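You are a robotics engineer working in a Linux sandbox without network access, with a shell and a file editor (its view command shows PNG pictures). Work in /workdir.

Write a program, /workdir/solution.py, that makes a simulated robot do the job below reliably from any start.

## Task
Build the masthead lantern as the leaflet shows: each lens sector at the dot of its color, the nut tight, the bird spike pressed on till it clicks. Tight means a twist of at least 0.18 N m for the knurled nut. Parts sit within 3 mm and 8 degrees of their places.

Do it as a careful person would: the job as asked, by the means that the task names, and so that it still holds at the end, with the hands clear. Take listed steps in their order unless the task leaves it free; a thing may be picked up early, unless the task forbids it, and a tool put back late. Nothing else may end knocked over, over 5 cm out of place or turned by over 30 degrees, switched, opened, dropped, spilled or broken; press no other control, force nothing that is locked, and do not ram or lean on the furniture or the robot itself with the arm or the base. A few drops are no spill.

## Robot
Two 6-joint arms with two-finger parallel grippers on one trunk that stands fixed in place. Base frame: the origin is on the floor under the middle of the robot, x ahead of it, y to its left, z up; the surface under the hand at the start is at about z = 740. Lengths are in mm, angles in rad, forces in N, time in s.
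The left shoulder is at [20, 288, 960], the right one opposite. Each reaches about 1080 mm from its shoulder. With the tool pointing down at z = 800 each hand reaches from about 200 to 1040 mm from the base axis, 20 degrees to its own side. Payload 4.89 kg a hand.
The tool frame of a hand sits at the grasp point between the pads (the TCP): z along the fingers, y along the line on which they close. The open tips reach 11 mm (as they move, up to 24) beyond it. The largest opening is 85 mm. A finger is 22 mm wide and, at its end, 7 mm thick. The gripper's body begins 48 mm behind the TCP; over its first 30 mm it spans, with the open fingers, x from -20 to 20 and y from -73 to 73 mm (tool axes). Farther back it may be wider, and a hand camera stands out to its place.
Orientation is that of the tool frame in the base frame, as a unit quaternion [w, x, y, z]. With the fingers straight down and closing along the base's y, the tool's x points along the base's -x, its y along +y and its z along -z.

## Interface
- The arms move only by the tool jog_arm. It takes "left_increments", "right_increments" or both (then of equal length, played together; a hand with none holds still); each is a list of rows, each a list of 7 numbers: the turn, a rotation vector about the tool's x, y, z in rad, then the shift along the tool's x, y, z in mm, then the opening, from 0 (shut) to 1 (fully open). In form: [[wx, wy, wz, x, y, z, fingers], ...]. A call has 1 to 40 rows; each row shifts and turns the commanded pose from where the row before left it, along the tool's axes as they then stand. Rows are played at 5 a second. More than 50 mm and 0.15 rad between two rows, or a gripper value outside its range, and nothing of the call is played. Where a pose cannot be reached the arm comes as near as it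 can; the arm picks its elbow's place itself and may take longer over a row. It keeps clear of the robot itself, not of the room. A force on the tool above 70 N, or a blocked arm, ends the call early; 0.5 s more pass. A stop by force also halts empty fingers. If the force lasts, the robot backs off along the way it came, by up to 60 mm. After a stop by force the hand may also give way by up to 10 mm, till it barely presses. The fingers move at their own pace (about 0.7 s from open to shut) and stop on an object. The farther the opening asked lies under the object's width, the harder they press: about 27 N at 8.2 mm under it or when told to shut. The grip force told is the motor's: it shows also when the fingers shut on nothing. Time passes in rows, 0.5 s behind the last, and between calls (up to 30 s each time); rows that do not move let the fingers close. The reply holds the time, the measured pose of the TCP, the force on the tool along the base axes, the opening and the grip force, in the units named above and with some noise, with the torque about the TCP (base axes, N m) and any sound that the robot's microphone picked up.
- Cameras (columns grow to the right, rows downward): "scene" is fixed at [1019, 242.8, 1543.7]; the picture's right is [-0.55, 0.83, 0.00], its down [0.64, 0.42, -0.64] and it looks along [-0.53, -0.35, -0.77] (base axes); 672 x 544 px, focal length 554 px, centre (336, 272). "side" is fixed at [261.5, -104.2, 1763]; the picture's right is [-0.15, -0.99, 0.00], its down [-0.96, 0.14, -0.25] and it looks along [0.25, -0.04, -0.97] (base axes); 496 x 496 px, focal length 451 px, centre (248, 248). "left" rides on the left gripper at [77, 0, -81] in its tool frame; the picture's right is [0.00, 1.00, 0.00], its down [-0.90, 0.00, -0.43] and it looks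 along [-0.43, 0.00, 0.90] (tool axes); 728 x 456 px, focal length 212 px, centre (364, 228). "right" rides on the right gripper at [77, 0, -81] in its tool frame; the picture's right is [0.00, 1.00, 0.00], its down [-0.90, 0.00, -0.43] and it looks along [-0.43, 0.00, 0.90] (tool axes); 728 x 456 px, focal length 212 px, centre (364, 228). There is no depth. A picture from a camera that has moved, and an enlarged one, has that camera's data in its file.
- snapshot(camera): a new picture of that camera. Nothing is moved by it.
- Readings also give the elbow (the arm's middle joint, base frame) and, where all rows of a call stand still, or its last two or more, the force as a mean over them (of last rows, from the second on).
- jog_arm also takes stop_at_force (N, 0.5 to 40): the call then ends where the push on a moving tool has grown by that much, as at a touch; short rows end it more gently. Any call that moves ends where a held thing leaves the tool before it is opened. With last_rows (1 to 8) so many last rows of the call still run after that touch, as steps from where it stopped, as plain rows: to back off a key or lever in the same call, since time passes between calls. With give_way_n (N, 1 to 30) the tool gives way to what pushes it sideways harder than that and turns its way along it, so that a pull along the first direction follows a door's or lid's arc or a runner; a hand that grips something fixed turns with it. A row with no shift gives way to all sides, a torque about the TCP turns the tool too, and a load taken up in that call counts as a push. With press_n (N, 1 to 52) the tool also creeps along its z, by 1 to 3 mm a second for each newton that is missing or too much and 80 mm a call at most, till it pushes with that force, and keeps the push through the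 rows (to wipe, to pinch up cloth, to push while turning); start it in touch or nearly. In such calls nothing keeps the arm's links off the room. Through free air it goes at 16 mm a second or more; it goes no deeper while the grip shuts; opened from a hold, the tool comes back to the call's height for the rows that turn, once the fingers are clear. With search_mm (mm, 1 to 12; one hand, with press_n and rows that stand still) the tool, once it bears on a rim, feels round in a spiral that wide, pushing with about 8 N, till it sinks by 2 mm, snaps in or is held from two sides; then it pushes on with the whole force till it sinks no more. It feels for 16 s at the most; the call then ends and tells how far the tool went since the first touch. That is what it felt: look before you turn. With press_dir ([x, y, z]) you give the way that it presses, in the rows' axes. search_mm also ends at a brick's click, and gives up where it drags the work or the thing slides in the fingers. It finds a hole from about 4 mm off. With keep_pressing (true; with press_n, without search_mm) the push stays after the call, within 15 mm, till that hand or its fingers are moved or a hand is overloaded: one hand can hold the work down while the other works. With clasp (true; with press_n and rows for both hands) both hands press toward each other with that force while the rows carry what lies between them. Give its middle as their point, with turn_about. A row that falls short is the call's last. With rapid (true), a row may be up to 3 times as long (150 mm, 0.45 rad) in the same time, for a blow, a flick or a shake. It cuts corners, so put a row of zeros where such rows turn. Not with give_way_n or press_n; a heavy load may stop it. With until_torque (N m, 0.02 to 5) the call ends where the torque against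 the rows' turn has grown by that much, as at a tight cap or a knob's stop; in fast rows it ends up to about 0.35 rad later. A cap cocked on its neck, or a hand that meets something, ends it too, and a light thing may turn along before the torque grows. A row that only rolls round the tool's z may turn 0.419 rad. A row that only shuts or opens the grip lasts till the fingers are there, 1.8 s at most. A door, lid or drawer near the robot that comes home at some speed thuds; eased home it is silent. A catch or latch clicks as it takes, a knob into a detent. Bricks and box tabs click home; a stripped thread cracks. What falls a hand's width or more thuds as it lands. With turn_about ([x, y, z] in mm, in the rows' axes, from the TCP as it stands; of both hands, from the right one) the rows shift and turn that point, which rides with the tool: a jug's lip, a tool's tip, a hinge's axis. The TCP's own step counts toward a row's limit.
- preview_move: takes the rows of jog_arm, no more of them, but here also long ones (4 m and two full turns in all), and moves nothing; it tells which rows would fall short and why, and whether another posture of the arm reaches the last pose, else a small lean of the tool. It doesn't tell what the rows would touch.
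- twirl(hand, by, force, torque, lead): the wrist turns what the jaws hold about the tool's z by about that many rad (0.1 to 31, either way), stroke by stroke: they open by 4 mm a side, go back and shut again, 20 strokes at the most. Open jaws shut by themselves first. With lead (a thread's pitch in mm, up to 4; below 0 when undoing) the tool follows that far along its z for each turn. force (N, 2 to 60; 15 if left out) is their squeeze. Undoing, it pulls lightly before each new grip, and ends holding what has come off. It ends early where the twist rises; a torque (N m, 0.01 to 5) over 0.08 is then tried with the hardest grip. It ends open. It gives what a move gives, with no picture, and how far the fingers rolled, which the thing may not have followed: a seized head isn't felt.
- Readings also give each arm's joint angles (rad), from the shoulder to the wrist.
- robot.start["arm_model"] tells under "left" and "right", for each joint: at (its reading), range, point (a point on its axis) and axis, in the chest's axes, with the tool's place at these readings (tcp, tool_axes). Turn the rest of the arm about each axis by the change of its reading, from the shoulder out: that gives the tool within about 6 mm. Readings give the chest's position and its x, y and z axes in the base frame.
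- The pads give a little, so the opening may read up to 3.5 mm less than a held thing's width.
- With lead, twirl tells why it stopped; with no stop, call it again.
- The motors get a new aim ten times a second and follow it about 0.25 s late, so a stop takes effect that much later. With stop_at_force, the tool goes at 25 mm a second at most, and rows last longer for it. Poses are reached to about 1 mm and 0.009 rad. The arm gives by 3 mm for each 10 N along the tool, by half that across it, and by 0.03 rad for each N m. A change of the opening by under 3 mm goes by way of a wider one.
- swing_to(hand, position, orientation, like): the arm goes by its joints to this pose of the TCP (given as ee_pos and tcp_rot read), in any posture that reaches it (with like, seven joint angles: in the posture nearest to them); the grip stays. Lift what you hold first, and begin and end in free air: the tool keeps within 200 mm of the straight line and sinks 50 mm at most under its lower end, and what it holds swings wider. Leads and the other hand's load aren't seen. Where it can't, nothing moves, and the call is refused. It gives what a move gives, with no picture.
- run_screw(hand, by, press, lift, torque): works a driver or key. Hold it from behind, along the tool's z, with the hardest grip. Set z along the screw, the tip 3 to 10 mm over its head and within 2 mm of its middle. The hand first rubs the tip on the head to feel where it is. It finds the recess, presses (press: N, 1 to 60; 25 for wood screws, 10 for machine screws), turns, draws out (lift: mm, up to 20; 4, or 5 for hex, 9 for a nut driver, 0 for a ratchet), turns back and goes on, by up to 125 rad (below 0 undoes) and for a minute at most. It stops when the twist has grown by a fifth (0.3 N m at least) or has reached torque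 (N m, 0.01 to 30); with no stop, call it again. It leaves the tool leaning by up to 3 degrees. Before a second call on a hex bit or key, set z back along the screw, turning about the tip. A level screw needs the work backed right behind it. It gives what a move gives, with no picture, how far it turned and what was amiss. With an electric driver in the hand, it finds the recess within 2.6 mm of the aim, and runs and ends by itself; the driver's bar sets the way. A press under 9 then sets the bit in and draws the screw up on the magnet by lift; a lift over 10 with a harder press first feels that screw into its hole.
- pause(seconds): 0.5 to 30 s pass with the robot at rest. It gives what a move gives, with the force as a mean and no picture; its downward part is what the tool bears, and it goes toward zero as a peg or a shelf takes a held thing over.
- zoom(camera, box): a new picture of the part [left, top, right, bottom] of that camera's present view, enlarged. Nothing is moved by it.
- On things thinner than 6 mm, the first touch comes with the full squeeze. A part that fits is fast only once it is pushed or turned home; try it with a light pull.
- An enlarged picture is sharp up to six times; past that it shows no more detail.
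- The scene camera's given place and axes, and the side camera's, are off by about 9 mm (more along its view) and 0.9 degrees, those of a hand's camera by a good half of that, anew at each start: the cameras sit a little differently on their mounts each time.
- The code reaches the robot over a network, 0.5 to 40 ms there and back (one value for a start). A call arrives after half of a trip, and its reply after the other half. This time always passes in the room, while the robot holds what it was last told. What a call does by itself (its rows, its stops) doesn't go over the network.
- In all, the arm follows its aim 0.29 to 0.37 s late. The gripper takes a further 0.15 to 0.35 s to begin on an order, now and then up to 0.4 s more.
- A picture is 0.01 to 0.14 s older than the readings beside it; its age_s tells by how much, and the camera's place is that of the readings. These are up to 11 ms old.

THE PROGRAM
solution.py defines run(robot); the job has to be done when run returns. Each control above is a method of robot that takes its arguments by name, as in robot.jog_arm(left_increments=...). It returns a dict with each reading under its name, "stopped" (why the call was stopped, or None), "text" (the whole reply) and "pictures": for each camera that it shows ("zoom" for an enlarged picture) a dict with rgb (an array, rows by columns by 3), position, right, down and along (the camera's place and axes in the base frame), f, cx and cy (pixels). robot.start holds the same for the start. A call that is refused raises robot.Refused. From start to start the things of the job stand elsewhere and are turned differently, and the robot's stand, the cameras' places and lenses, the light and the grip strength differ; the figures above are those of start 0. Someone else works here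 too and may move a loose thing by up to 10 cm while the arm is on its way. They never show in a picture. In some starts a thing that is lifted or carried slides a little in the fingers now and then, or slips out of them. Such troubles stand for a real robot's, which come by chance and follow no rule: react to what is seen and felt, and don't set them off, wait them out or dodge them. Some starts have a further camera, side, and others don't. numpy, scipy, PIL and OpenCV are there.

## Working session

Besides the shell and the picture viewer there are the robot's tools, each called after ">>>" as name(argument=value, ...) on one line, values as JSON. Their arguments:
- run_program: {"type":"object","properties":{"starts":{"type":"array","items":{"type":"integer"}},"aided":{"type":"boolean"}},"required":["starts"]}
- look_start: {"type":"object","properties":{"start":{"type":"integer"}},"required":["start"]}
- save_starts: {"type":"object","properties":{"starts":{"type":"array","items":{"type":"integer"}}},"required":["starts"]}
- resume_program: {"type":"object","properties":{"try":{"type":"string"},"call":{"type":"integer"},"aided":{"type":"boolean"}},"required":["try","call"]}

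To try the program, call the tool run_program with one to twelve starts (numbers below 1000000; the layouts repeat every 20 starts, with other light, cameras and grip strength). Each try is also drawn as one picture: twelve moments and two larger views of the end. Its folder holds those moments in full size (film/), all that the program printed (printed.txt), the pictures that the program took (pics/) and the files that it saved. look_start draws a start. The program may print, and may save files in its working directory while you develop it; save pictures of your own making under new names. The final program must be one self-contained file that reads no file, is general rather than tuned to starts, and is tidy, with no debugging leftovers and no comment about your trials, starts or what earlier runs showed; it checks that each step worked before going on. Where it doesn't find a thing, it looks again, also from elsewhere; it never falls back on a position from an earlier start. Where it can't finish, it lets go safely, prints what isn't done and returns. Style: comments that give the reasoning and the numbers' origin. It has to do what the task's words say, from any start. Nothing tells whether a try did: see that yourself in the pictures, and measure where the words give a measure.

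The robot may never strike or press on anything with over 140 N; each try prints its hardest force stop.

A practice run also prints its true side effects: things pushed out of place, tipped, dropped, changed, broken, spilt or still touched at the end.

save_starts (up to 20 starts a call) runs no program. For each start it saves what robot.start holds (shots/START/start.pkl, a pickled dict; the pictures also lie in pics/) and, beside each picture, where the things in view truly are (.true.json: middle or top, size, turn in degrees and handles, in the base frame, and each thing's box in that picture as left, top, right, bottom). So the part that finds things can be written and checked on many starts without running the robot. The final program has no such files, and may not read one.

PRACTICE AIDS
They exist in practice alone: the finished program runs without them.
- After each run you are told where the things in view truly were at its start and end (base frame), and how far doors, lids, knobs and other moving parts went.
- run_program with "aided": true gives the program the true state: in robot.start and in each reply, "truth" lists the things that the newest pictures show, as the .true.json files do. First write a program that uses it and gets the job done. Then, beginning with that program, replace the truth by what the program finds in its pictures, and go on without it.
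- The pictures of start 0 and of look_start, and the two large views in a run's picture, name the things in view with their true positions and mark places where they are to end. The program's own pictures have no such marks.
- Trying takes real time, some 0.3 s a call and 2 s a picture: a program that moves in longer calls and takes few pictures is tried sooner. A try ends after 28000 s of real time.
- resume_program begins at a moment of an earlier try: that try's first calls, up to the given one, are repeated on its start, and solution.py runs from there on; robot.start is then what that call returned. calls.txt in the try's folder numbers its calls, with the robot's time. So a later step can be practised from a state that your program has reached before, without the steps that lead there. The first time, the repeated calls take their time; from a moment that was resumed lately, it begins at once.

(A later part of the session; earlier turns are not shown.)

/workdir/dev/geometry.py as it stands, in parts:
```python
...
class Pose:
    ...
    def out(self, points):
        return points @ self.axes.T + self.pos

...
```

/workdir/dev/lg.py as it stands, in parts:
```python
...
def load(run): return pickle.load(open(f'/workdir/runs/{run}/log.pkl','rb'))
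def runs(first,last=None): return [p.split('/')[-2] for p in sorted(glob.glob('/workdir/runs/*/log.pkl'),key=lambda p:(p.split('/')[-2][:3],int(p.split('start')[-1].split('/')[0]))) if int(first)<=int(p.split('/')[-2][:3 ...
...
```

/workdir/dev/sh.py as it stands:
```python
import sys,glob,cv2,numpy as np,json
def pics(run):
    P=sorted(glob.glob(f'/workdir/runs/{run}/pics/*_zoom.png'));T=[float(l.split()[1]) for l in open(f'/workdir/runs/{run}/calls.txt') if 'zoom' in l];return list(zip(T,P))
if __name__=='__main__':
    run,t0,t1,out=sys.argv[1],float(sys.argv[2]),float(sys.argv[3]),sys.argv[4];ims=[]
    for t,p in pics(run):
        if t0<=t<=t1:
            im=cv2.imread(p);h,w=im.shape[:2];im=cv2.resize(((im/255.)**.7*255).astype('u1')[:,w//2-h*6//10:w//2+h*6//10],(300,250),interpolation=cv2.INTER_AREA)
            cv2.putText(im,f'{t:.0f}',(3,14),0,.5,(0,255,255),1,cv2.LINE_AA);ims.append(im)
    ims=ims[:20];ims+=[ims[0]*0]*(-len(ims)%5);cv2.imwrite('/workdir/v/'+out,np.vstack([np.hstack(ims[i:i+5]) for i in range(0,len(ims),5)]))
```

View /workdir/runs/039_start4076/film.png

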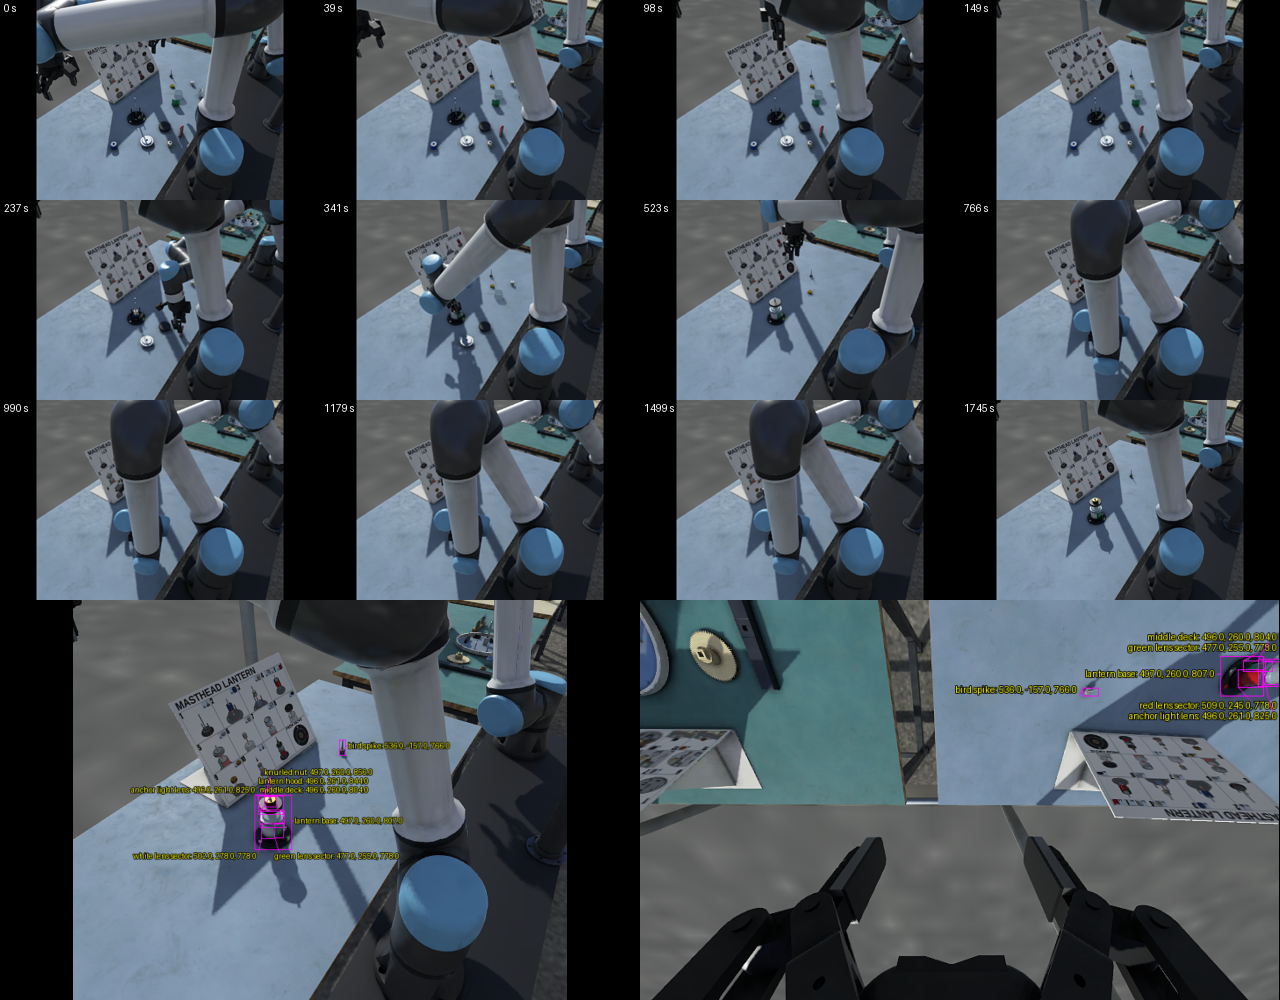

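View /workdir/v/a.png

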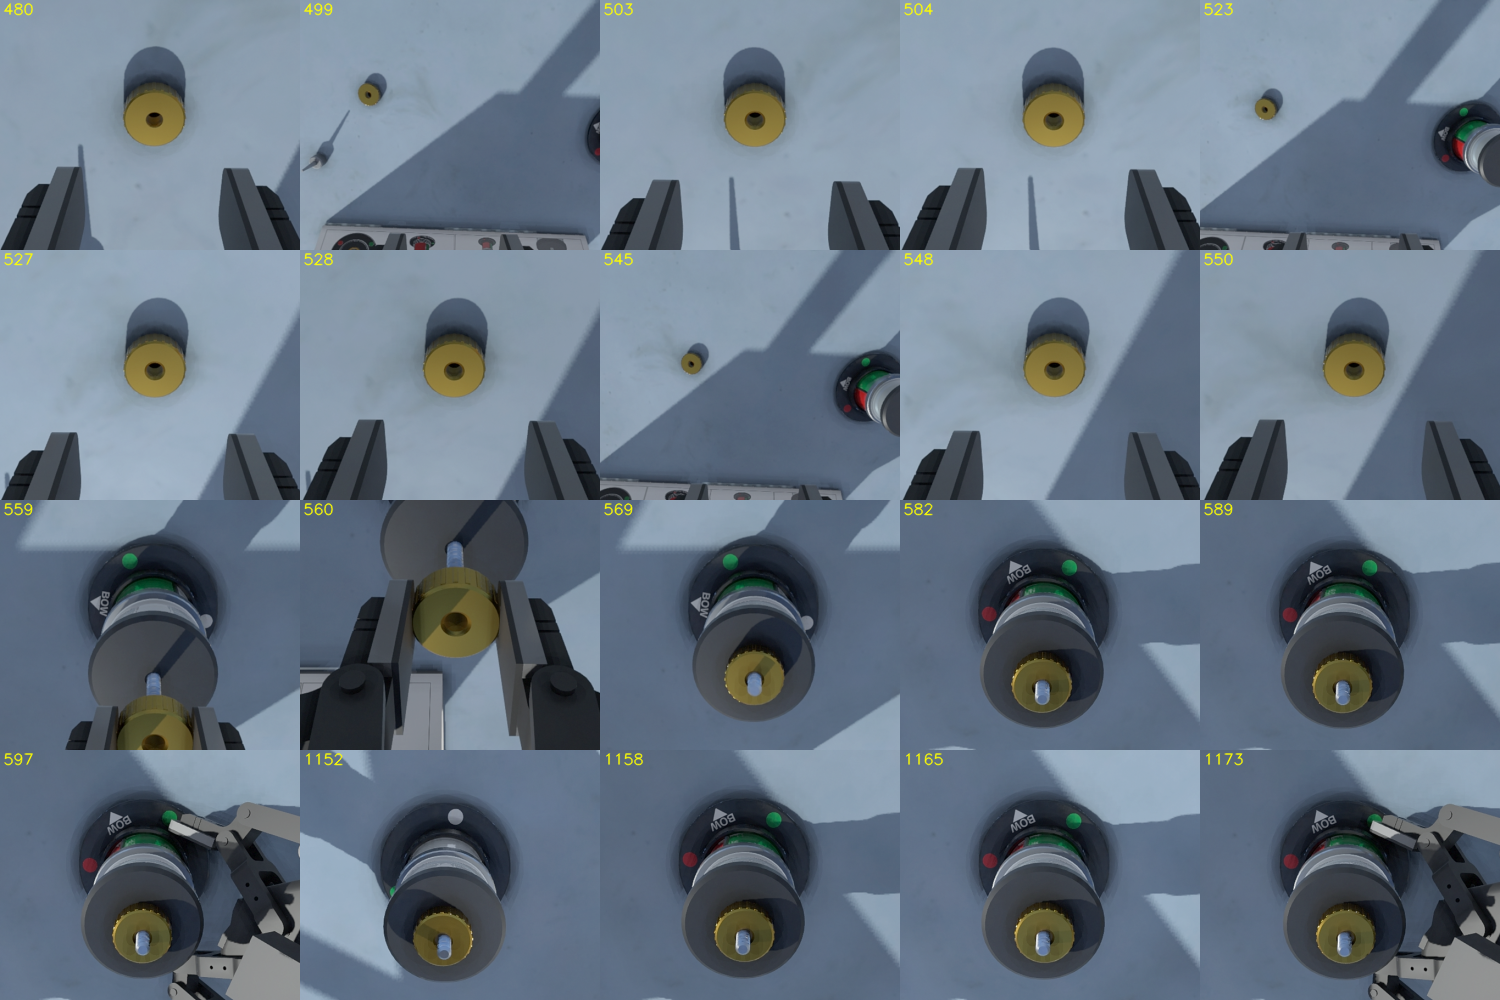

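```bash
cd /workdir/dev; python - <<'E'
import json,numpy as np,cv2
from sh import pics
for run,a,b in(('039_start4076',470,1750),('040_start4076',240,300)):
    for t,p in pics(run):
        if a<=t<=b:
            j=json.load(open(p.replace('.png','.json')))
            print(run,t,p[-12:],{k:(np.round(v,1).tolist() if k=='position' else v) for k,v in j.items() if k in('position','camera','name')})
print(j)
E
sed -n 325,366p ../runs/039_start4076/calls.txt | tr '\n' ';'; python lg.py 040_start4076 236 300 | cut -c1-150
```

```text
039_start4076 475.2 327_zoom.png {'position': [419.2, 266.1, 1026.9]}
039_start4076 480.5 330_zoom.png {'position': [413.5, -22.4, 905.3]}
039_start4076 499.4 342_zoom.png {'position': [425.7, 32.0, 1112.9]}
039_start4076 502.6 344_zoom.png {'position': [389.0, -24.2, 918.0]}
039_start4076 504.5 347_zoom.png {'position': [389.5, -23.9, 907.5]}
039_start4076 523.4 359_zoom.png {'position': [417.0, 104.4, 1111.2]}
039_start4076 526.6 361_zoom.png {'position': [394.7, 32.8, 916.0]}
039_start4076 528.5 364_zoom.png {'position': [394.5, 35.0, 908.1]}
039_start4076 544.6 373_zoom.png {'position': [417.9, 101.7, 1110.9]}
039_start4076 547.7 375_zoom.png {'position': [397.2, 61.4, 916.8]}
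039_start4076 549.7 378_zoom.png {'position': [397.7, 61.6, 907.0]}
039_start4076 559.4 384_zoom.png {'position': [419.3, 266.7, 994.0]}
039_start4076 559.8 385_zoom.png {'position': [419.3, 266.6, 994.0]}
039_start4076 569.1 391_zoom.png {'position': [419.7, 266.6, 1026.5]}
039_start4076 581.9 395_zoom.png {'position': [445.3, 206.6, 1024.8]}
039_start4076 589.2 399_zoom.png {'position': [444.0, 206.4, 1027.2]}
039_start4076 597.3 404_zoom.png {'position': [443.7, 206.2, 1027.3]}
039_start4076 1151.9 480_zoom.png {'position': [505.8, 338.2, 1026.9]}
039_start4076 1158.5 482_zoom.png {'position': [445.7, 203.1, 1026.7]}
039_start4076 1165.2 486_zoom.png {'position': [445.8, 203.1, 1026.7]}
039_start4076 1173.2 491_zoom.png {'position': [446.1, 202.0, 1026.8]}
039_start4076 1413.8 526_zoom.png {'position': [511.5, 335.4, 1027.1]}
039_start4076 1420.2 528_zoom.png {'position': [446.4, 202.1, 1027.1]}
039_start4076 1426.8 532_zoom.png {'position': [446.2, 202.2, 1027.1]}
039_start4076 1434.9 537_zoom.png {'position': [445.9, 202.0, 1027.3]}
039_start4076 1736.3 584_zoom.png {'position': [509.8, 336.4, 1026.4]}
040_start4076 252.8 192_zoom.png {'position': [443.1, 204.6, 995.4]}
040_start4076 253.0 193_zoom.png {'position': [443.1, 204.5, 995.3]}
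040_start4076 265.8 202_zoom.png {'position': [443.6, 205.4, 1026.1]}
040_start4076 268.2 205_zoom.png {'position': [443.6, 205.4, 1026.1]}
040_start4076 275.2 209_zoom.png {'position': [443.6, 205.4, 1026.1]}
040_start4076 283.0 215_zoom.png {'position': [443.3, 205.2, 1026.3]}
{'position': [443.3, 205.2, 1026.3], 'right': [-0.738, 0.6747, -0.0047], 'down': [0.6056, 0.6655, 0.4362], 'along': [0.2975, 0.3192, -0.8998], 'f': 733.4, 'cx': 361.6, 'cy': 352.2, 'age_s': 0.052}
325 534.5 s jog_arm;326 536.4 s jog_arm;327 538.6 s jog_arm;328 540.5 s jog_arm;329 542.0 s jog_arm;330 544.6 s jog_arm;331 544.6 s zoom;332 547.7 s jog_arm;333 547.7 s zoom;334 548.2 s preview_move;335 549.7 s jog_arm;336 549.7 s zoom;337 552.7 s jog_arm;338 554.1 s jog_arm;339 555.8 s jog_arm;340 559.4 s jog_arm;341 559.4 s zoom;342 559.8 s zoom;343 561.2 s jog_arm;344 563.4 s jog_arm;345 565.2 s jog_arm;346 566.7 s jog_arm;347 569.1 s jog_arm;348 569.1 s zoom;349 574.6 s jog_arm;350 581.9 s jog_arm;351 581.9 s zoom;352 582.3 s preview_move;353 587.7 s jog_arm;354 589.2 s jog_arm;355 589.2 s zoom;356 591.5 s jog_arm;357 593.6 s jog_arm;358 595.0 s jog_arm;359 597.3 s jog_arm;360 597.3 s zoom;361 599.2 s jog_arm;362 600.8 s jog_arm;363 602.3 s jog_arm;364 603.8 s jog_arm;365 605.3 s jog_arm;366 644.2 s twirl;238.4 nut:fetch/travel r [475.8,-66.0,823.6] F[-0.4,-0.4,-1.6] w42.7 
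238.4 nut:fetch/recogni i047.jpg 
238.4 nut:recogni/sightin #detect nut 0.85 [475. -66.1 739.9] y0.0 zz1.00
241.3 nut:take/settle r [475.0,-66.7,777.1] F[0.4,0.8,0.5] w41.8 
242.8 nut:take/settle r [475.1,-66.7,777.5] F[0.0,0.2,-1.3] w41.8 
244.3 nut:take/settle r [474.6,-65.9,776.7] F[-0.6,1.0,-1.0] w41.8 
245.8 nut:take/touch r [474.5,-66.1,764.7] F[0.3,0.4,-0.2] w41.8 
246.9 nut:fetch/take r [474.2,-66.2,765.9] F[-0.3,-0.2,-0.6] w42.6 
248.5 nut:take/grip r [474.2,-66.2,765.8] F[0.6,-0.1,0.3] w25.9 
248.5 nut:seat/fetch #take True
252.8 nut:hover_o/travel r [495.5,261.1,914.3] F[0.0,-0.5,-0.6] w25.9 
252.8 nut:hover_o/track_b i048.jpg 
252.8 nut:seat/hover_o #track_base True [495.6 263. 739.9] y-102.5 zz1.00
252.8 nut:hover_o/measure i049.jpg 
252.8 nut:seat/hover_o #measure_hold [ 0.09 0. 25.71] [495.6 261.1 888.6] y21.6 zz1.00
254.6 nut:thread_/settle r [496.2,261.5,903.7] F[-0.3,-0.3,-1.0] w25.9 
256.1 nut:thread_/settle r [495.5,262.2,903.5] F[0.6,-1.0,-0.2] w25.9 
257.6 nut:thread_/settle r [496.4,262.7,903.1] F[-0.8,-0.3,-0.9] w25.9 
259.1 nut:thread_/settle r [496.0,263.1,903.7] F[0.9,0.1,-1.1] w25.9 
260.9 nut:thread_/touch r [495.3,262.8,882.6] F[-0.6,-1.0,1.3] w25.9 row 7 : 
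260.9 nut:seat #thread_on_rod True 116.9
262.6 nut:let_go/grip r [495.3,262.8,882.6] F[0.1,0.2,0.8] w34.8 
264.1 nut:let_go/back_of r [495.5,262.7,907.4] F[-0.4,-0.2,0.3] w34.8 
265.8 nut:go_and_/travel r [495.6,262.1,945.2] F[-0.1,-0.3,0.9] w85.4 
265.8 nut:inspect/track_b i050.jpg 
265.8 nut:check_s/inspect #track_base True [496.1 262.7 739.9] y-102.5 zz1.00
265.8 nut:review/check_s #out_of_seat nut off 6.4
268.2 :go_and_/travel r [495.6,262.1,945.2] F[-0.7,0.3,-0.6] w85.4 
268.2 :inspect/track_b i051.jpg 
268.2 :hold_ba/inspect #track_base True [496.1 262.7 739.9] y-102.5 zz1.00
268.2 :hold_ba/can_vis every row is in reach
273.7 :hold_ba/travel l [443.7,348.7,852.2] F[-0.7,-1.0,0.0] w66.5 
275.2 :go_and_/travel r [495.6,262.1,945.2] F[-1.0,0.6,0.0] w85.4 
275.2 :inspect/track_b i052.jpg 
275.2 :hold_ba/inspect #track_base True [496.1 262.7 739.9] y-102.5 zz1.00
277.2 :hold_ba l [473.5,301.8,794.6] F[-0.6,0.4,-0.1] w66.5 
279.3 :hold_ba/touch l [484.1,284.2,774.4] F[0.3,-0.1,0.6] w66.5 
280.7 :hold_ba/touch l [484.4,284.3,765.8] F[0.3,0.0,-0.1] w66.5 row 4 : 
283.0 :hold_ba/press_d l [484.5,284.2,765.4] F[-0.5,-2.1,19.8] w67.6 
283.0 :track_b i053.jpg 
283.0 : #track_base True [496.1 262.6 739.9] y-102.5 zz1.00
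284.8 : r [496.2,262.4,899.8] F[-0.3,-0.7,0.1] w38.0 
286.4 :place/settle r [496.0,262.4,885.0] F[0.0,-0.4,0.1] w38.0 
287.9 :place/settle r [495.8,262.3,884.6] F[0.8,0.0,-0.1] w38.0 
```

```bash
cd /workdir/runs/039_start4076; ls pics | sed -n '150,200p' | tr '\n' ' '; ls pics | wc -l; sed -n 366,442p calls.txt | tr '\n' ';'; cd ../../dev;  python lg.py 040_start4076 286 620 | cut -c1-110 | grep -v '#' | head -70
```

```text
289_zoom.png 298_zoom.json 298_zoom.png 299_zoom.json 299_zoom.png 307_zoom.json 307_zoom.png 310_zoom.json 310_zoom.png 318_zoom.json 318_zoom.png 319_zoom.json 319_zoom.png 327_zoom.json 327_zoom.png 330_zoom.json 330_zoom.png 342_zoom.json 342_zoom.png 344_zoom.json 344_zoom.png 347_zoom.json 347_zoom.png 359_zoom.json 359_zoom.png 361_zoom.json 361_zoom.png 364_zoom.json 364_zoom.png 373_zoom.json 373_zoom.png 375_zoom.json 375_zoom.png 378_zoom.json 378_zoom.png 384_zoom.json 384_zoom.png 385_zoom.json 385_zoom.png 391_zoom.json 391_zoom.png 395_zoom.json 395_zoom.png 399_zoom.json 399_zoom.png 404_zoom.json 404_zoom.png 480_zoom.json 480_zoom.png 482_zoom.json 482_zoom.png 214
366 644.2 s twirl;367 645.2 s jog_arm;368 646.7 s jog_arm;369 648.2 s jog_arm;370 675.7 s twirl;371 676.8 s jog_arm;372 678.2 s jog_arm;373 679.7 s jog_arm;374 681.2 s jog_arm;375 725.9 s pause;376 726.9 s jog_arm;377 766.3 s twirl;378 768.0 s jog_arm;379 769.5 s jog_arm;380 802.0 s twirl;381 803.1 s jog_arm;382 823.2 s twirl;383 824.5 s jog_arm;384 852.9 s twirl;385 853.9 s jog_arm;386 874.0 s twirl;387 875.1 s jog_arm;388 876.6 s jog_arm;389 878.1 s jog_arm;390 908.5 s twirl;391 909.6 s jog_arm;392 940.1 s twirl;393 941.2 s jog_arm;394 948.6 s twirl;395 949.7 s jog_arm;396 956.8 s twirl;397 972.0 s twirl;398 987.4 s twirl;399 988.5 s jog_arm;400 990.0 s jog_arm;401 991.4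 s jog_arm;402 992.9 s jog_arm;403 1007.8 s twirl;404 1022.9 s twirl;405 1038.3 s twirl;406 1053.5 s twirl;407 1068.3 s twirl;408 1069.4 s jog_arm;409 1070.8 s jog_arm;410 1072.3 s jog_arm;411 1073.8 s jog_arm;412 1089.0 s twirl;413 1104.1 s twirl;414 1118.9 s twirl;415 1120.0 s jog_arm;416 1121.5 s jog_arm;417 1123.0 s jog_arm;418 1138.7 s twirl;419 1140.0 s jog_arm;420 1141.5 s jog_arm;421 1142.7 s jog_arm;422 1145.4 s jog_arm;423 1150.2 s jog_arm;424 1151.9 s jog_arm;425 1151.9 s zoom;426 1158.5 s jog_arm;427 1158.5 s zoom;428 1158.9 s preview_move;429 1163.6 s jog_arm;430 1165.1 s jog_arm;431 1165.2 s zoom;432 1167.5 s jog_arm;433 1169.5 s jog_arm;434 1170.9 s jog_arm;435 1173.2 s jog_arm;436 1173.2 s zoom;437 1175.8 s jog_arm;438 1177.7 s jog_arm;439 1179.2 s jog_arm;440 1180.6 s jog_arm;441 1182.1 s jog_arm;442 1203.1 s twirl;286.4 :place/settle r [496.0,262.4,885.0] F[0.0,-0.4,0.1] w38.0 
287.9 :place/settle r [495.8,262.3,884.6] F[0.8,0.0,-0.1] w38.0 
308.5 :twirl r [495.6,262.9,884.3] F[-0.1,0.6,0.3] w38.6 fingers rolled: 5.201 | strokes: 3
336.9 :twirl r [495.2,262.9,885.1] F[-0.3,0.3,-0.2] w38.6 fingers rolled: 5.201 | strokes: 3
338.0 :place/settle r [496.0,263.4,882.3] F[0.2,-0.4,0.3] w38.6 
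339.4 :place/settle r [496.2,262.8,882.0] F[-0.1,-0.1,-0.2] w38.6 
369.2 :twirl r [495.0,262.7,882.6] F[0.4,0.3,0.4] w38.6 fingers rolled: 5.201 | strokes: 4
370.3 :place/settle r [495.9,263.2,881.1] F[0.2,-0.1,0.6] w38.6 
371.8 :place/settle r [496.6,262.5,881.5] F[0.5,0.0,-0.4] w38.6 
373.2 :place/settle r [495.6,263.0,882.3] F[-0.5,-0.7,-0.2] w38.6 
374.7 :place/settle r [495.7,263.1,880.7] F[0.0,1.2,-0.3] w38.6 
394.5 :twirl r [495.2,262.8,881.0] F[0.7,0.1,-0.2] w38.6 fingers rolled: 5.201 | strokes: 3
422.6 :twirl r [495.2,262.7,879.6] F[-0.5,0.3,0.6] w38.6 fingers rolled: 5.201 | strokes: 3
453.1 :twirl r [495.7,262.8,879.0] F[0.2,0.5,-0.4] w38.6 fingers rolled: 5.201 | strokes: 4
473.5 :twirl r [495.3,262.9,877.3] F[-0.4,0.2,-0.5] w38.6 fingers rolled: 5.201 | strokes: 3
474.6 :place/settle r [496.3,262.8,879.2] F[-0.8,0.1,0.2] w38.6 
476.1 :place/settle r [496.7,262.9,878.9] F[0.1,-0.3,-0.3] w38.6 
477.6 :place/settle r [495.7,261.9,878.9] F[-0.6,0.2,-0.1] w38.6 
479.1 :place/settle r [496.1,262.3,878.4] F[0.1,0.4,-0.9] w38.6 
507.7 :twirl r [494.7,262.6,878.5] F[-0.7,-0.2,1.3] w38.6 fingers rolled: 5.201 | strokes: 3
508.8 :place/settle r [496.4,262.4,878.0] F[-0.3,-0.2,0.2] w38.6 
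524.2 :twirl r [495.4,262.3,878.6] F[0.2,-0.4,0.6] w38.6 fingers rolled: 1.065 | strokes: 3 | stopped: the twi
546.3 :twirl r [495.3,262.6,878.9] F[-0.2,0.0,0.4] w39.2 fingers rolled: 0.0 | strokes: 2 | stopped: the twist
559.9 :twirl r [495.2,262.6,878.9] F[0.2,0.2,0.2] w37.9 fingers rolled: 0.0 | strokes: 2 | stopped: the twist 
573.5 :twirl r [494.9,262.8,879.4] F[-1.3,0.2,-0.4] w38.4 fingers rolled: 0.0 | strokes: 2 | stopped: the twis
574.5 :place/settle r [495.7,262.6,877.8] F[-0.2,-0.5,0.2] w37.9 
588.1 :twirl r [495.4,262.4,878.8] F[0.1,0.6,-0.3] w37.9 fingers rolled: 0.0 | strokes: 2 | stopped: the twist
601.6 :twirl r [495.2,262.6,879.7] F[-0.7,-0.1,0.2] w37.9 fingers rolled: 0.0 | strokes: 2 | stopped: the twis
602.7 :place/settle r [496.5,263.2,877.7] F[1.0,-0.3,0.7] w37.9 
604.2 :place/settle r [496.0,262.8,878.2] F[0.6,0.1,-1.3] w37.9 
617.4 :twirl r [496.1,263.1,878.4] F[0.2,-0.3,-0.1] w37.9 fingers rolled: 0.0 | strokes: 2 | stopped: the twis
618.7 :wind/grip r [496.1,263.1,878.4] F[-0.6,-0.1,0.0] w37.9 
```

```bash
cd /workdir/dev; python - <<'E'
from lg import *
for r in runs(10,40):
    try: L=load(r)
    except Exception: continue
    s=[f"{e['t']:.0f}{e['msg'].split()[1]}" for e in L if e['call']=='note' and 'slipped' in e['msg']]
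    if s: print(r,s)
E
grep -c . ../runs/039_*/printed.txt; cat ../runs/039_start{1013,3055,5097,6118}/printed.txt; sed -n 296,324p ../runs/039_start4076/calls.txt | tr '\n' ';'
```

```text
021_start30 ['313green']
022_start32 ['449white']
022_start35 ['326green', '380green', '409green', '471green']
024_start30 ['283red']
024_start32 ['282red']
024_start33 ['278red', '354red']
024_start35 ['344white']
024_start38 ['395middle']
025_start4 ['225driver', '299lower', '372anchor', '406knurled', '438bird', '559hood', '594middle', '628driver', '659upper', '856hood']
025_start9 ['228driver', '299lower', '439anchor', '471knurled', '505bird', '692middle', '828driver']
026_start14 ['279red']
026_start17 ['355white', '601middle']
026_start18 ['275red']
028_start18 ['372red', '406green']
028_start33 ['375red', '408green']
028_start35 ['409red']
029_start17 ['458green']
029_start30 ['829red']
029_start33 ['203red', '465green', '836green']
029_start35 ['559green']
030_start19 ['536knurled']
030_start30 ['311green']
035_start43 ['327green']
035_start59 ['306green']
036_start50 ['542knurled']
037_start53 ['169anchor', '202knurled', '314bird', '384hood', '419middle', '621lower', '683driver', '715hood']
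037_start54 ['163anchor', '418knurled', '452bird', '606hood', '638middle', '842knurled', '870lower', '938driver', '969hood']
037_start55 ['169anchor', '414knurled', '447bird', '513hood', '558middle', '730knurled', '762lower', '849driver']
038_start54 ['165anchor', '244knurled', '373anchor', '408anchor']
038_start55 ['168anchor', '204knurled', '331anchor', '366anchor']
038_start56 ['168anchor', '200knurled', '234anchor', '269anchor', '349hood']
../runs/039_start1013/printed.txt:1
../runs/039_start2034/printed.txt:2
../runs/039_start3055/printed.txt:1
../runs/039_start4076/printed.txt:5
../runs/039_start5097/printed.txt:1
../runs/039_start6118/printed.txt:6
The lantern is built, the nut is tight and the bird spike is on.
The lantern is built, the nut is tight and the bird spike is on.
The lantern is built, the nut is tight and the bird spike is on.
The green sector slipped from the fingers.
The green sector slipped from the fingers.
The green sector slipped from the fingers.
The green sector slipped from the fingers.
Stopped: the green sector could not be put in place.
Not in place: green sector, white sector, middle deck, upper lamp core, anchor light lens, hood, knurled nut, bird spike
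296 491.1 s jog_arm;297 493.3 s jog_arm;298 495.2 s jog_arm;299 496.7 s jog_arm;300 499.4 s jog_arm;301 499.4 s zoom;302 502.6 s jog_arm;303 502.6 s zoom;304 503.0 s preview_move;305 504.5 s jog_arm;306 504.5 s zoom;307 507.5 s jog_arm;308 508.9 s jog_arm;309 510.4 s jog_arm;310 511.9 s jog_arm;311 513.0 s jog_arm;312 514.7 s jog_arm;313 517.5 s jog_arm;314 519.4 s jog_arm;315 520.8 s jog_arm;316 523.4 s jog_arm;317 523.4 s zoom;318 526.5 s jog_arm;319 526.6 s zoom;320 527.0 s preview_move;321 528.5 s jog_arm;322 528.5 s zoom;323 531.5 s jog_arm;324 533.0 s jog_arm;
```

```bash
cd /workdir/dev; python - <<'E'
from lg import *
for r in ('030_start19','036_start50','036_start47','040_start4076','035_start43'):
    L=load(r);out=[]
    for e in L:
        if e['call']=='jog_arm' and e['tag'].endswith('take/grip'):
            s='left' if 'left_increments' in e['args'] else 'right'
            out.append(f"{e['t']:.0f}{e['tag'].split(':')[0]}{s[0]}:{e[s+'_finger_force']}")
    print(r,' '.join(out))
E
python lg.py 036_start50 525 546 '' nut | cut -c1-210;  python lg.py 030_start19 520 540 '' nut | cut -c1-210
```

```text
030_start19 186driverr:21.1 219corer:21.0 255redr:12.2 290greenr:11.5 338whiter:9.9 368whiter:10.1 404deckr:20.7 435corer:20.6 465anchorr:20.8 499hoodr:21.0 534nutr:21.0 577nutr:20.5
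036_start50 168driverl:20.7 202corel:20.7 238redl:9.8 275greenl:9.7 318whiter:10.1 360whitel:9.4 397deckl:20.7 435corel:21.0 472anchorl:20.5 505hoodl:21.0 538nutl:20.7 579nutl:21.0 906spikel:20.4
036_start47 160driverr:21.5 194corer:21.9 228redr:8.4 275greenr:8.2 312whiter:8.6 351deckr:21.8 385corer:21.3 416anchorr:22.2 450hoodr:21.6 477nutr:21.9 919spiker:22.1
040_start4076 156deckr:39.4 186anchorr:39.5 219hoodr:40.1 248nutr:39.8
035_start43 202driverr:37.7 231corer:37.9 263redr:17.7 310greenl:20.6 354greenl:17.9 394whitel:18.0 433deckl:37.6 468corel:37.9 503anchorl:37.4 537hoodl:37.8 567nutl:38.2 886spiker:38.1
528.8 nut:fetch/travel l [430.0,3.4,825.1] F[0.2,-0.6,0.7] w42.2 [430.0,5.0,746.0] y95.0 t0
528.8 nut:fetch/recogni i079.jpg [430.0,5.0,746.0] y95.0 t0
528.8 nut:recogni/sightin #detect nut 0.90 [429.9 4.8 739.6] y0.0 zz1.00
531.8 nut:take/settle l [429.6,2.9,775.9] F[0.3,0.8,-0.7] w42.2 [430.0,5.0,746.0] y95.0 t0
533.3 nut:take/settle l [430.0,3.4,776.2] F[-0.1,-0.5,-1.0] w42.2 [430.0,5.0,746.0] y95.0 t0
534.8 nut:take/settle l [429.8,4.7,776.1] F[0.3,-0.4,-0.4] w42.2 [430.0,5.0,746.0] y95.0 t0
536.3 nut:take/touch l [430.1,3.8,765.0] F[-0.3,-0.3,0.0] w42.2 [430.0,5.0,746.0] y95.0 t0
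537.9 nut:take/grip l [430.1,3.8,765.2] F[-0.5,-0.2,-0.1] w25.8 [429.0,4.0,746.0] y96.0 t1
537.9 nut:fetch #take True
542.0 nut:hover_o/travel l [622.6,299.7,912.4] F[-0.5,0.2,-0.5] w0.1 heard: thud | row 17 : the held thing left the tool [573.0,207.0,746.0] y125.0 t0
542.0 nut: The knurled nut slipped from the fingers.
543.8 nut:let_go/grip l [622.5,299.7,912.3] F[-0.2,-0.7,0.2] w42.3 [573.0,207.0,746.0] y125.0 t0
545.3 nut:let_go/back_of l [622.9,301.4,936.8] F[-0.1,-0.3,0.1] w42.3 [573.0,207.0,746.0] y125.0 t0
522.6 nut:fetch/travel r [581.6,-142.6,827.6] F[-0.1,0.5,1.1] w42.1 [582.0,-145.0,746.0] y-153.0 t0
522.6 nut:fetch/recogni i079.jpg [582.0,-145.0,746.0] y-153.0 t0
522.6 nut:recogni/sightin #detect nut 0.82 [ 582.3 -145. 740.3] y0.0 zz1.00
525.8 nut:take/settle r [582.5,-146.8,776.6] F[0.1,-0.6,0.2] w42.1 [582.0,-145.0,746.0] y-153.0 t0
527.4 nut:take/settle r [581.6,-147.0,777.7] F[-0.9,0.2,-0.4] w42.1 [582.0,-145.0,746.0] y-153.0 t0
528.9 nut:take/settle r [582.2,-145.5,776.6] F[-0.2,0.2,-0.6] w42.1 [582.0,-145.0,746.0] y-153.0 t0
530.4 nut:take/settle r [581.4,-146.0,776.4] F[-0.2,0.5,-0.6] w42.1 [582.0,-145.0,746.0] y-153.0 t0
531.9 nut:take/touch r [581.3,-145.0,765.7] F[0.3,-1.2,-0.5] w42.1 [582.0,-145.0,746.0] y-153.0 t0
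533.8 nut:take/grip r [581.3,-145.0,765.7] F[-0.1,1.0,-0.8] w25.5 [582.0,-145.0,746.0] y-153.0 t0
533.8 nut:fetch #take True
536.5 nut:hover_o/travel r [636.7,-64.6,912.5] F[-0.2,0.4,-0.8] w0.0 heard: thud | row 10 : the held thing left the tool [598.0,-141.0,746.0] y-150.0 t0
536.5 nut: The knurled nut slipped from the fingers.
538.4 nut:let_go/grip r [636.7,-65.9,912.5] F[0.3,-1.1,0.6] w42.4 [598.0,-141.0,746.0] y-150.0 t0
539.9 nut:let_go/back_of r [637.0,-66.1,936.5] F[0.1,-0.5,0.6] w42.4 [598.0,-141.0,746.0] y-150.0 t0
```

```bash
cd /workdir/dev; python - <<'E'
import cv2,numpy as np
from sh import pics
def g(run,t): return min(pics(run),key=lambda x:abs(x[0]-t))[1]
fs=[g('039_start4076',559.9),g('040_start4076',253.1),g('039_start4076',504.5),g('040_start4076',238.4),g('039_start4076',1173.2),g('040_start4076',283)]
ims=[cv2.resize(((cv2.imread(f)/255.)**.65*255).astype('u1'),(728,456),interpolation=cv2.INTER_AREA) for f in fs]
cv2.imwrite('/workdir/v/a.png',np.vstack([np.hstack(ims[i:i+2]) for i in (0,2,4)]))
E
```

```text
(no output)
```

View /workdir/v/a.png

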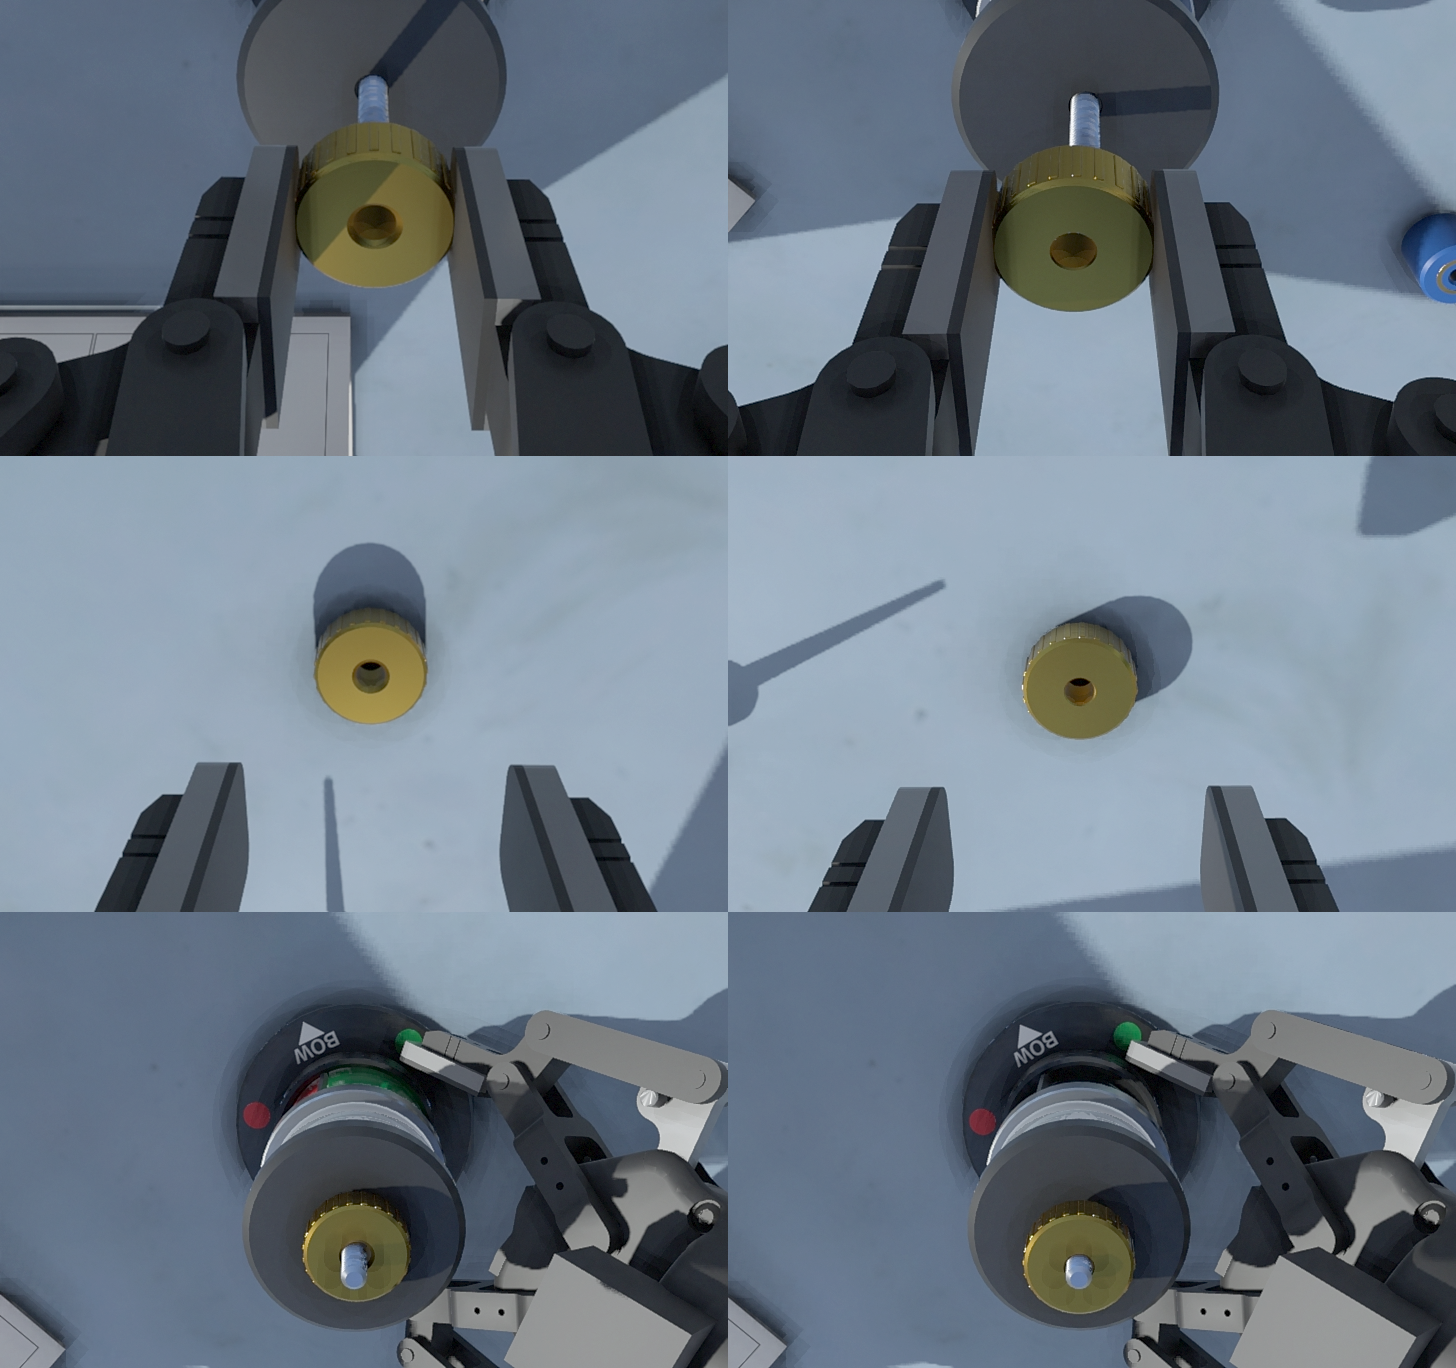

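```bash
cd /workdir/runs; for d in 03[3-9]* 040*; do echo $d $(stat -c '%y' $d/solution.py | cut -c12-19) $(stat -c '%y' $d/film.png | cut -c12-19) $(stat -c '%z' $d/film.png | cut -c12-19) $(stat -c '%y' $d | cut -c12-19) $(tail -1 $d/calls.txt); done
```

```text
033_start17 08:00:30 00:00:00 12:03:12 12:03:12 247 792.2 s jog_arm
033_start19 08:00:29 00:00:00 12:03:12 12:03:12 243 823.8 s jog_arm
034_start17 08:35:32 00:00:00 12:03:13 12:03:13 298 752.1 s jog_arm
034_start19 08:35:32 00:00:00 12:03:13 12:03:13 307 807.2 s jog_arm
035_start41 09:28:01 00:00:00 12:03:17 12:03:17 359 884.0 s jog_arm
035_start42 09:28:25 00:00:00 12:03:17 12:03:17 371 890.1 s jog_arm
035_start43 09:28:03 00:00:00 12:03:17 12:03:17 391 911.1 s jog_arm
035_start44 09:28:02 00:00:00 12:03:17 12:03:17 357 872.4 s jog_arm
035_start45 09:27:59 00:00:00 12:03:17 12:03:17 348 685.6 s jog_arm
035_start46 09:28:28 00:00:00 12:03:17 12:03:17 461 1042.9 s jog_arm
035_start59 09:28:25 00:00:00 12:03:17 12:03:17 437 994.4 s jog_arm
036_start45 12:10:16 00:00:00 12:44:00 12:44:00 362 805.3 s jog_arm
036_start47 12:09:41 00:00:00 12:57:24 12:57:25 375 937.6 s jog_arm
036_start48 12:09:40 00:00:00 12:45:10 12:45:11 368 813.9 s jog_arm
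036_start49 12:10:18 00:00:00 12:47:11 12:47:11 376 815.4 s jog_arm
036_start50 12:09:40 00:00:00 12:50:11 12:50:11 411 929.7 s jog_arm
036_start51 12:10:13 00:00:00 12:47:04 12:47:05 381 840.0 s jog_arm
036_start52 12:09:42 00:00:00 12:44:02 12:44:02 373 828.6 s jog_arm
037_start53 13:03:31 00:00:00 13:21:29 13:21:29 421 732.1 s jog_arm
037_start54 13:03:30 00:00:00 13:25:11 13:25:11 553 985.3 s jog_arm
037_start55 13:03:34 00:00:00 13:23:54 13:23:54 498 892.5 s jog_arm
038_start54 13:29:38 00:00:00 13:39:11 13:39:11 286 510.5 s jog_arm
038_start55 13:29:38 00:00:00 13:39:46 13:39:46 263 453.4 s jog_arm
038_start56 13:29:38 00:00:00 13:37:16 13:37:16 225 410.9 s jog_arm
039_start1013 13:43:35 00:00:00 14:25:11 14:25:11 376 813.0 s jog_arm
039_start2034 13:43:37 00:00:00 13:51:51 13:51:51 304 526.0 s jog_arm
039_start3055 13:43:37 00:00:00 14:26:31 14:26:31 386 818.6 s jog_arm
039_start4076 13:44:14 00:00:00 16:19:23 16:19:23 523 1744.6 s jog_arm
039_start5097 13:43:36 00:00:00 14:24:14 14:24:14 380 824.4 s jog_arm
039_start6118 13:44:14 00:00:00 13:53:25 13:53:25 381 679.6 s jog_arm
040_start4076 16:31:34 00:00:00 16:48:21 16:48:21 323 810.9 s jog_arm
```

```bash
cd /workdir/dev; python - <<'E'
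from lg import *
v=[]
for r in runs(28,36):
    try: L=load(r)
    except Exception: continue
    v+=[(float(e['msg'].split()[-1]),r[1:3]+r[9:],e['tag'].split(':')[0]) for e in L if e['call']=='note' and e['msg'].startswith('#lower_into')]
v.sort();print(len(v),np.percentile([x[0] for x in v],[0,5,25,50,75,90]),v[-22:])
E
python sh.py 039_start2034 225 372 a.png; cat d2.py | head -40; awk '$2>225 && $2<372' ../runs/039_start2034/calls.txt | awk '{printf "%s%s ", $2, substr($4,1,1)}'
```

```text
77 [16.6 18.6 19.2 19.6 20.  20.5] [(19.9, '3648', 'green'), (20.0, '3018', 'white'), (20.0, '3541', 'white'), (20.0, '3544', 'red'), (20.1, '3014', 'green'), (20.1, '3543', 'red'), (20.1, '3545', 'red'), (20.1, '3650', 'white'), (20.2, '2835', 'green'), (20.2, '3015', 'red'), (20.2, '3018', 'red'), (20.3, '3650', 'red'), (20.4, '3651', 'green'), (20.5, '3017', 'green'), (20.5, '3649', 'red'), (20.6, '3544', 'green'), (20.8, '3033', 'red'), (20.9, '2835', 'white'), (20.9, '3648', 'red'), (21.6, '2814', 'red'), (21.7, '3035', 'white'), (22.5, '2835', 'white')]
import sys;sys.path.insert(0,'/workdir/dev')
from lg import load,runs,short
from job import *
np.set_printoptions(precision=2,suppress=True,linewidth=170)
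def fing(e):
    h=gripper_hull(round(e.get('w',60)));return [Pose(e['pos'],e['axes']).out(h[(h[:,2]>-45)&(h[:,1]*s>=0)]) for s in(-1,1)]
def pic(run,e): return dict(e['pic'],fingers=fing(e),rgb=cv2.imread(f"/workdir/runs/{run}/{e['pic']['file']}")[...,::-1])
def shots(run,pat): 
    import re;return [e for e in load(run) if 'pic' in e and re.search(pat,e['tag'])]
def mkview(run,e):
    p=pic(run,e);v=View(p,e['mount'],e['tint']);v.p=p;return v
def kindof(name):
    for k in SHAPES:
        if k in name.split(): return k
def truths(e,k): return [t for t in e.get('truth',[]) if kindof(t['name'])==k]
def draw(view,items,size=None,centre=None,out=300):
    im=((view.p['rgb']/255.)**.6*255).astype('u1');s=1;o=np.zeros(2)
    if size:
        c=view.project(centre);h=size*view.scale(centre);s=out/(2*h);o=c-h
        im=cv2.warpAffine(im,np.array([[s,0,-o[0]*s],[0,s,-o[1]*s]]),(out,out),flags=cv2.INTER_CUBIC)
    im=np.ascontiguousarray(im)
    for S,P in items:
        _,px,al=view.trace(S,P);f,_=view.nearest(px,al,1.5)
        for u,g in zip(px,f): cv2.circle(im,tuple(((u-o)*s*16).astype(int)),12,(0,255,0) if g else (255,0,255),-1,cv2.LINE_AA,4)
    return im
def sheet(ims,cols,fn='/workdir/v/a.png'):
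    ims=list(ims)+[ims[0]*0]*(-len(ims)%cols)
    cv2.imwrite(fn,np.vstack([np.hstack(ims[i:i+cols]) for i in range(0,len(ims),cols)])[...,::-1])
def text(im,s,y=13): cv2.putText(im,s,(3,y),0,.45,(255,255,0),1,cv2.LINE_AA);return im
_load=load
def load(run):
    L=_load(run);t=0
    for e in L: t=e.setdefault('t',t)
    return L
def load(run):
    L=_load(run);t=0
    for e in L: t=e.setdefault('t',t)
    w={}
    for i,e in enumerate(L):
        if 'left_width' in e: w=e
225.7j 227.8j 230.3j 230.3z 232.4j 234.5j 236.2j 237.7j 240.1j 240.1z 240.2p 244.0j 244.0z 247.3j 248.9j 250.4j 251.9j 253.2j 255.1j 260.1j 260.1z 260.3z 262.1j 264.2j 266.8j 266.8z 268.7j 270.8j 272.5j 274.0j 276.4j 276.4z 278.0j 278.0z 285.0j 285.1p 285.1p 285.1p 285.2p 285.3p 293.4j 294.5j 294.6z 297.7j 299.6j 301.2j 302.7j 304.2j 306.7j 307.8j 309.5j 312.5j 315.7j 317.2j 319.9j 321.6j 323.1j 326.4j 326.4z 326.9p 331.9j 331.9z 335.2j 336.7j 338.2j 339.8j 341.1j 342.2j 343.9j 348.1j 348.1z 348.2z 350.1j 352.2j 354.7j 354.7z 356.8j 358.4j 360.1j 361.6j 364.0j 364.0z 365.6j 365.6z 367.3j 367.3z 371.4j 
```

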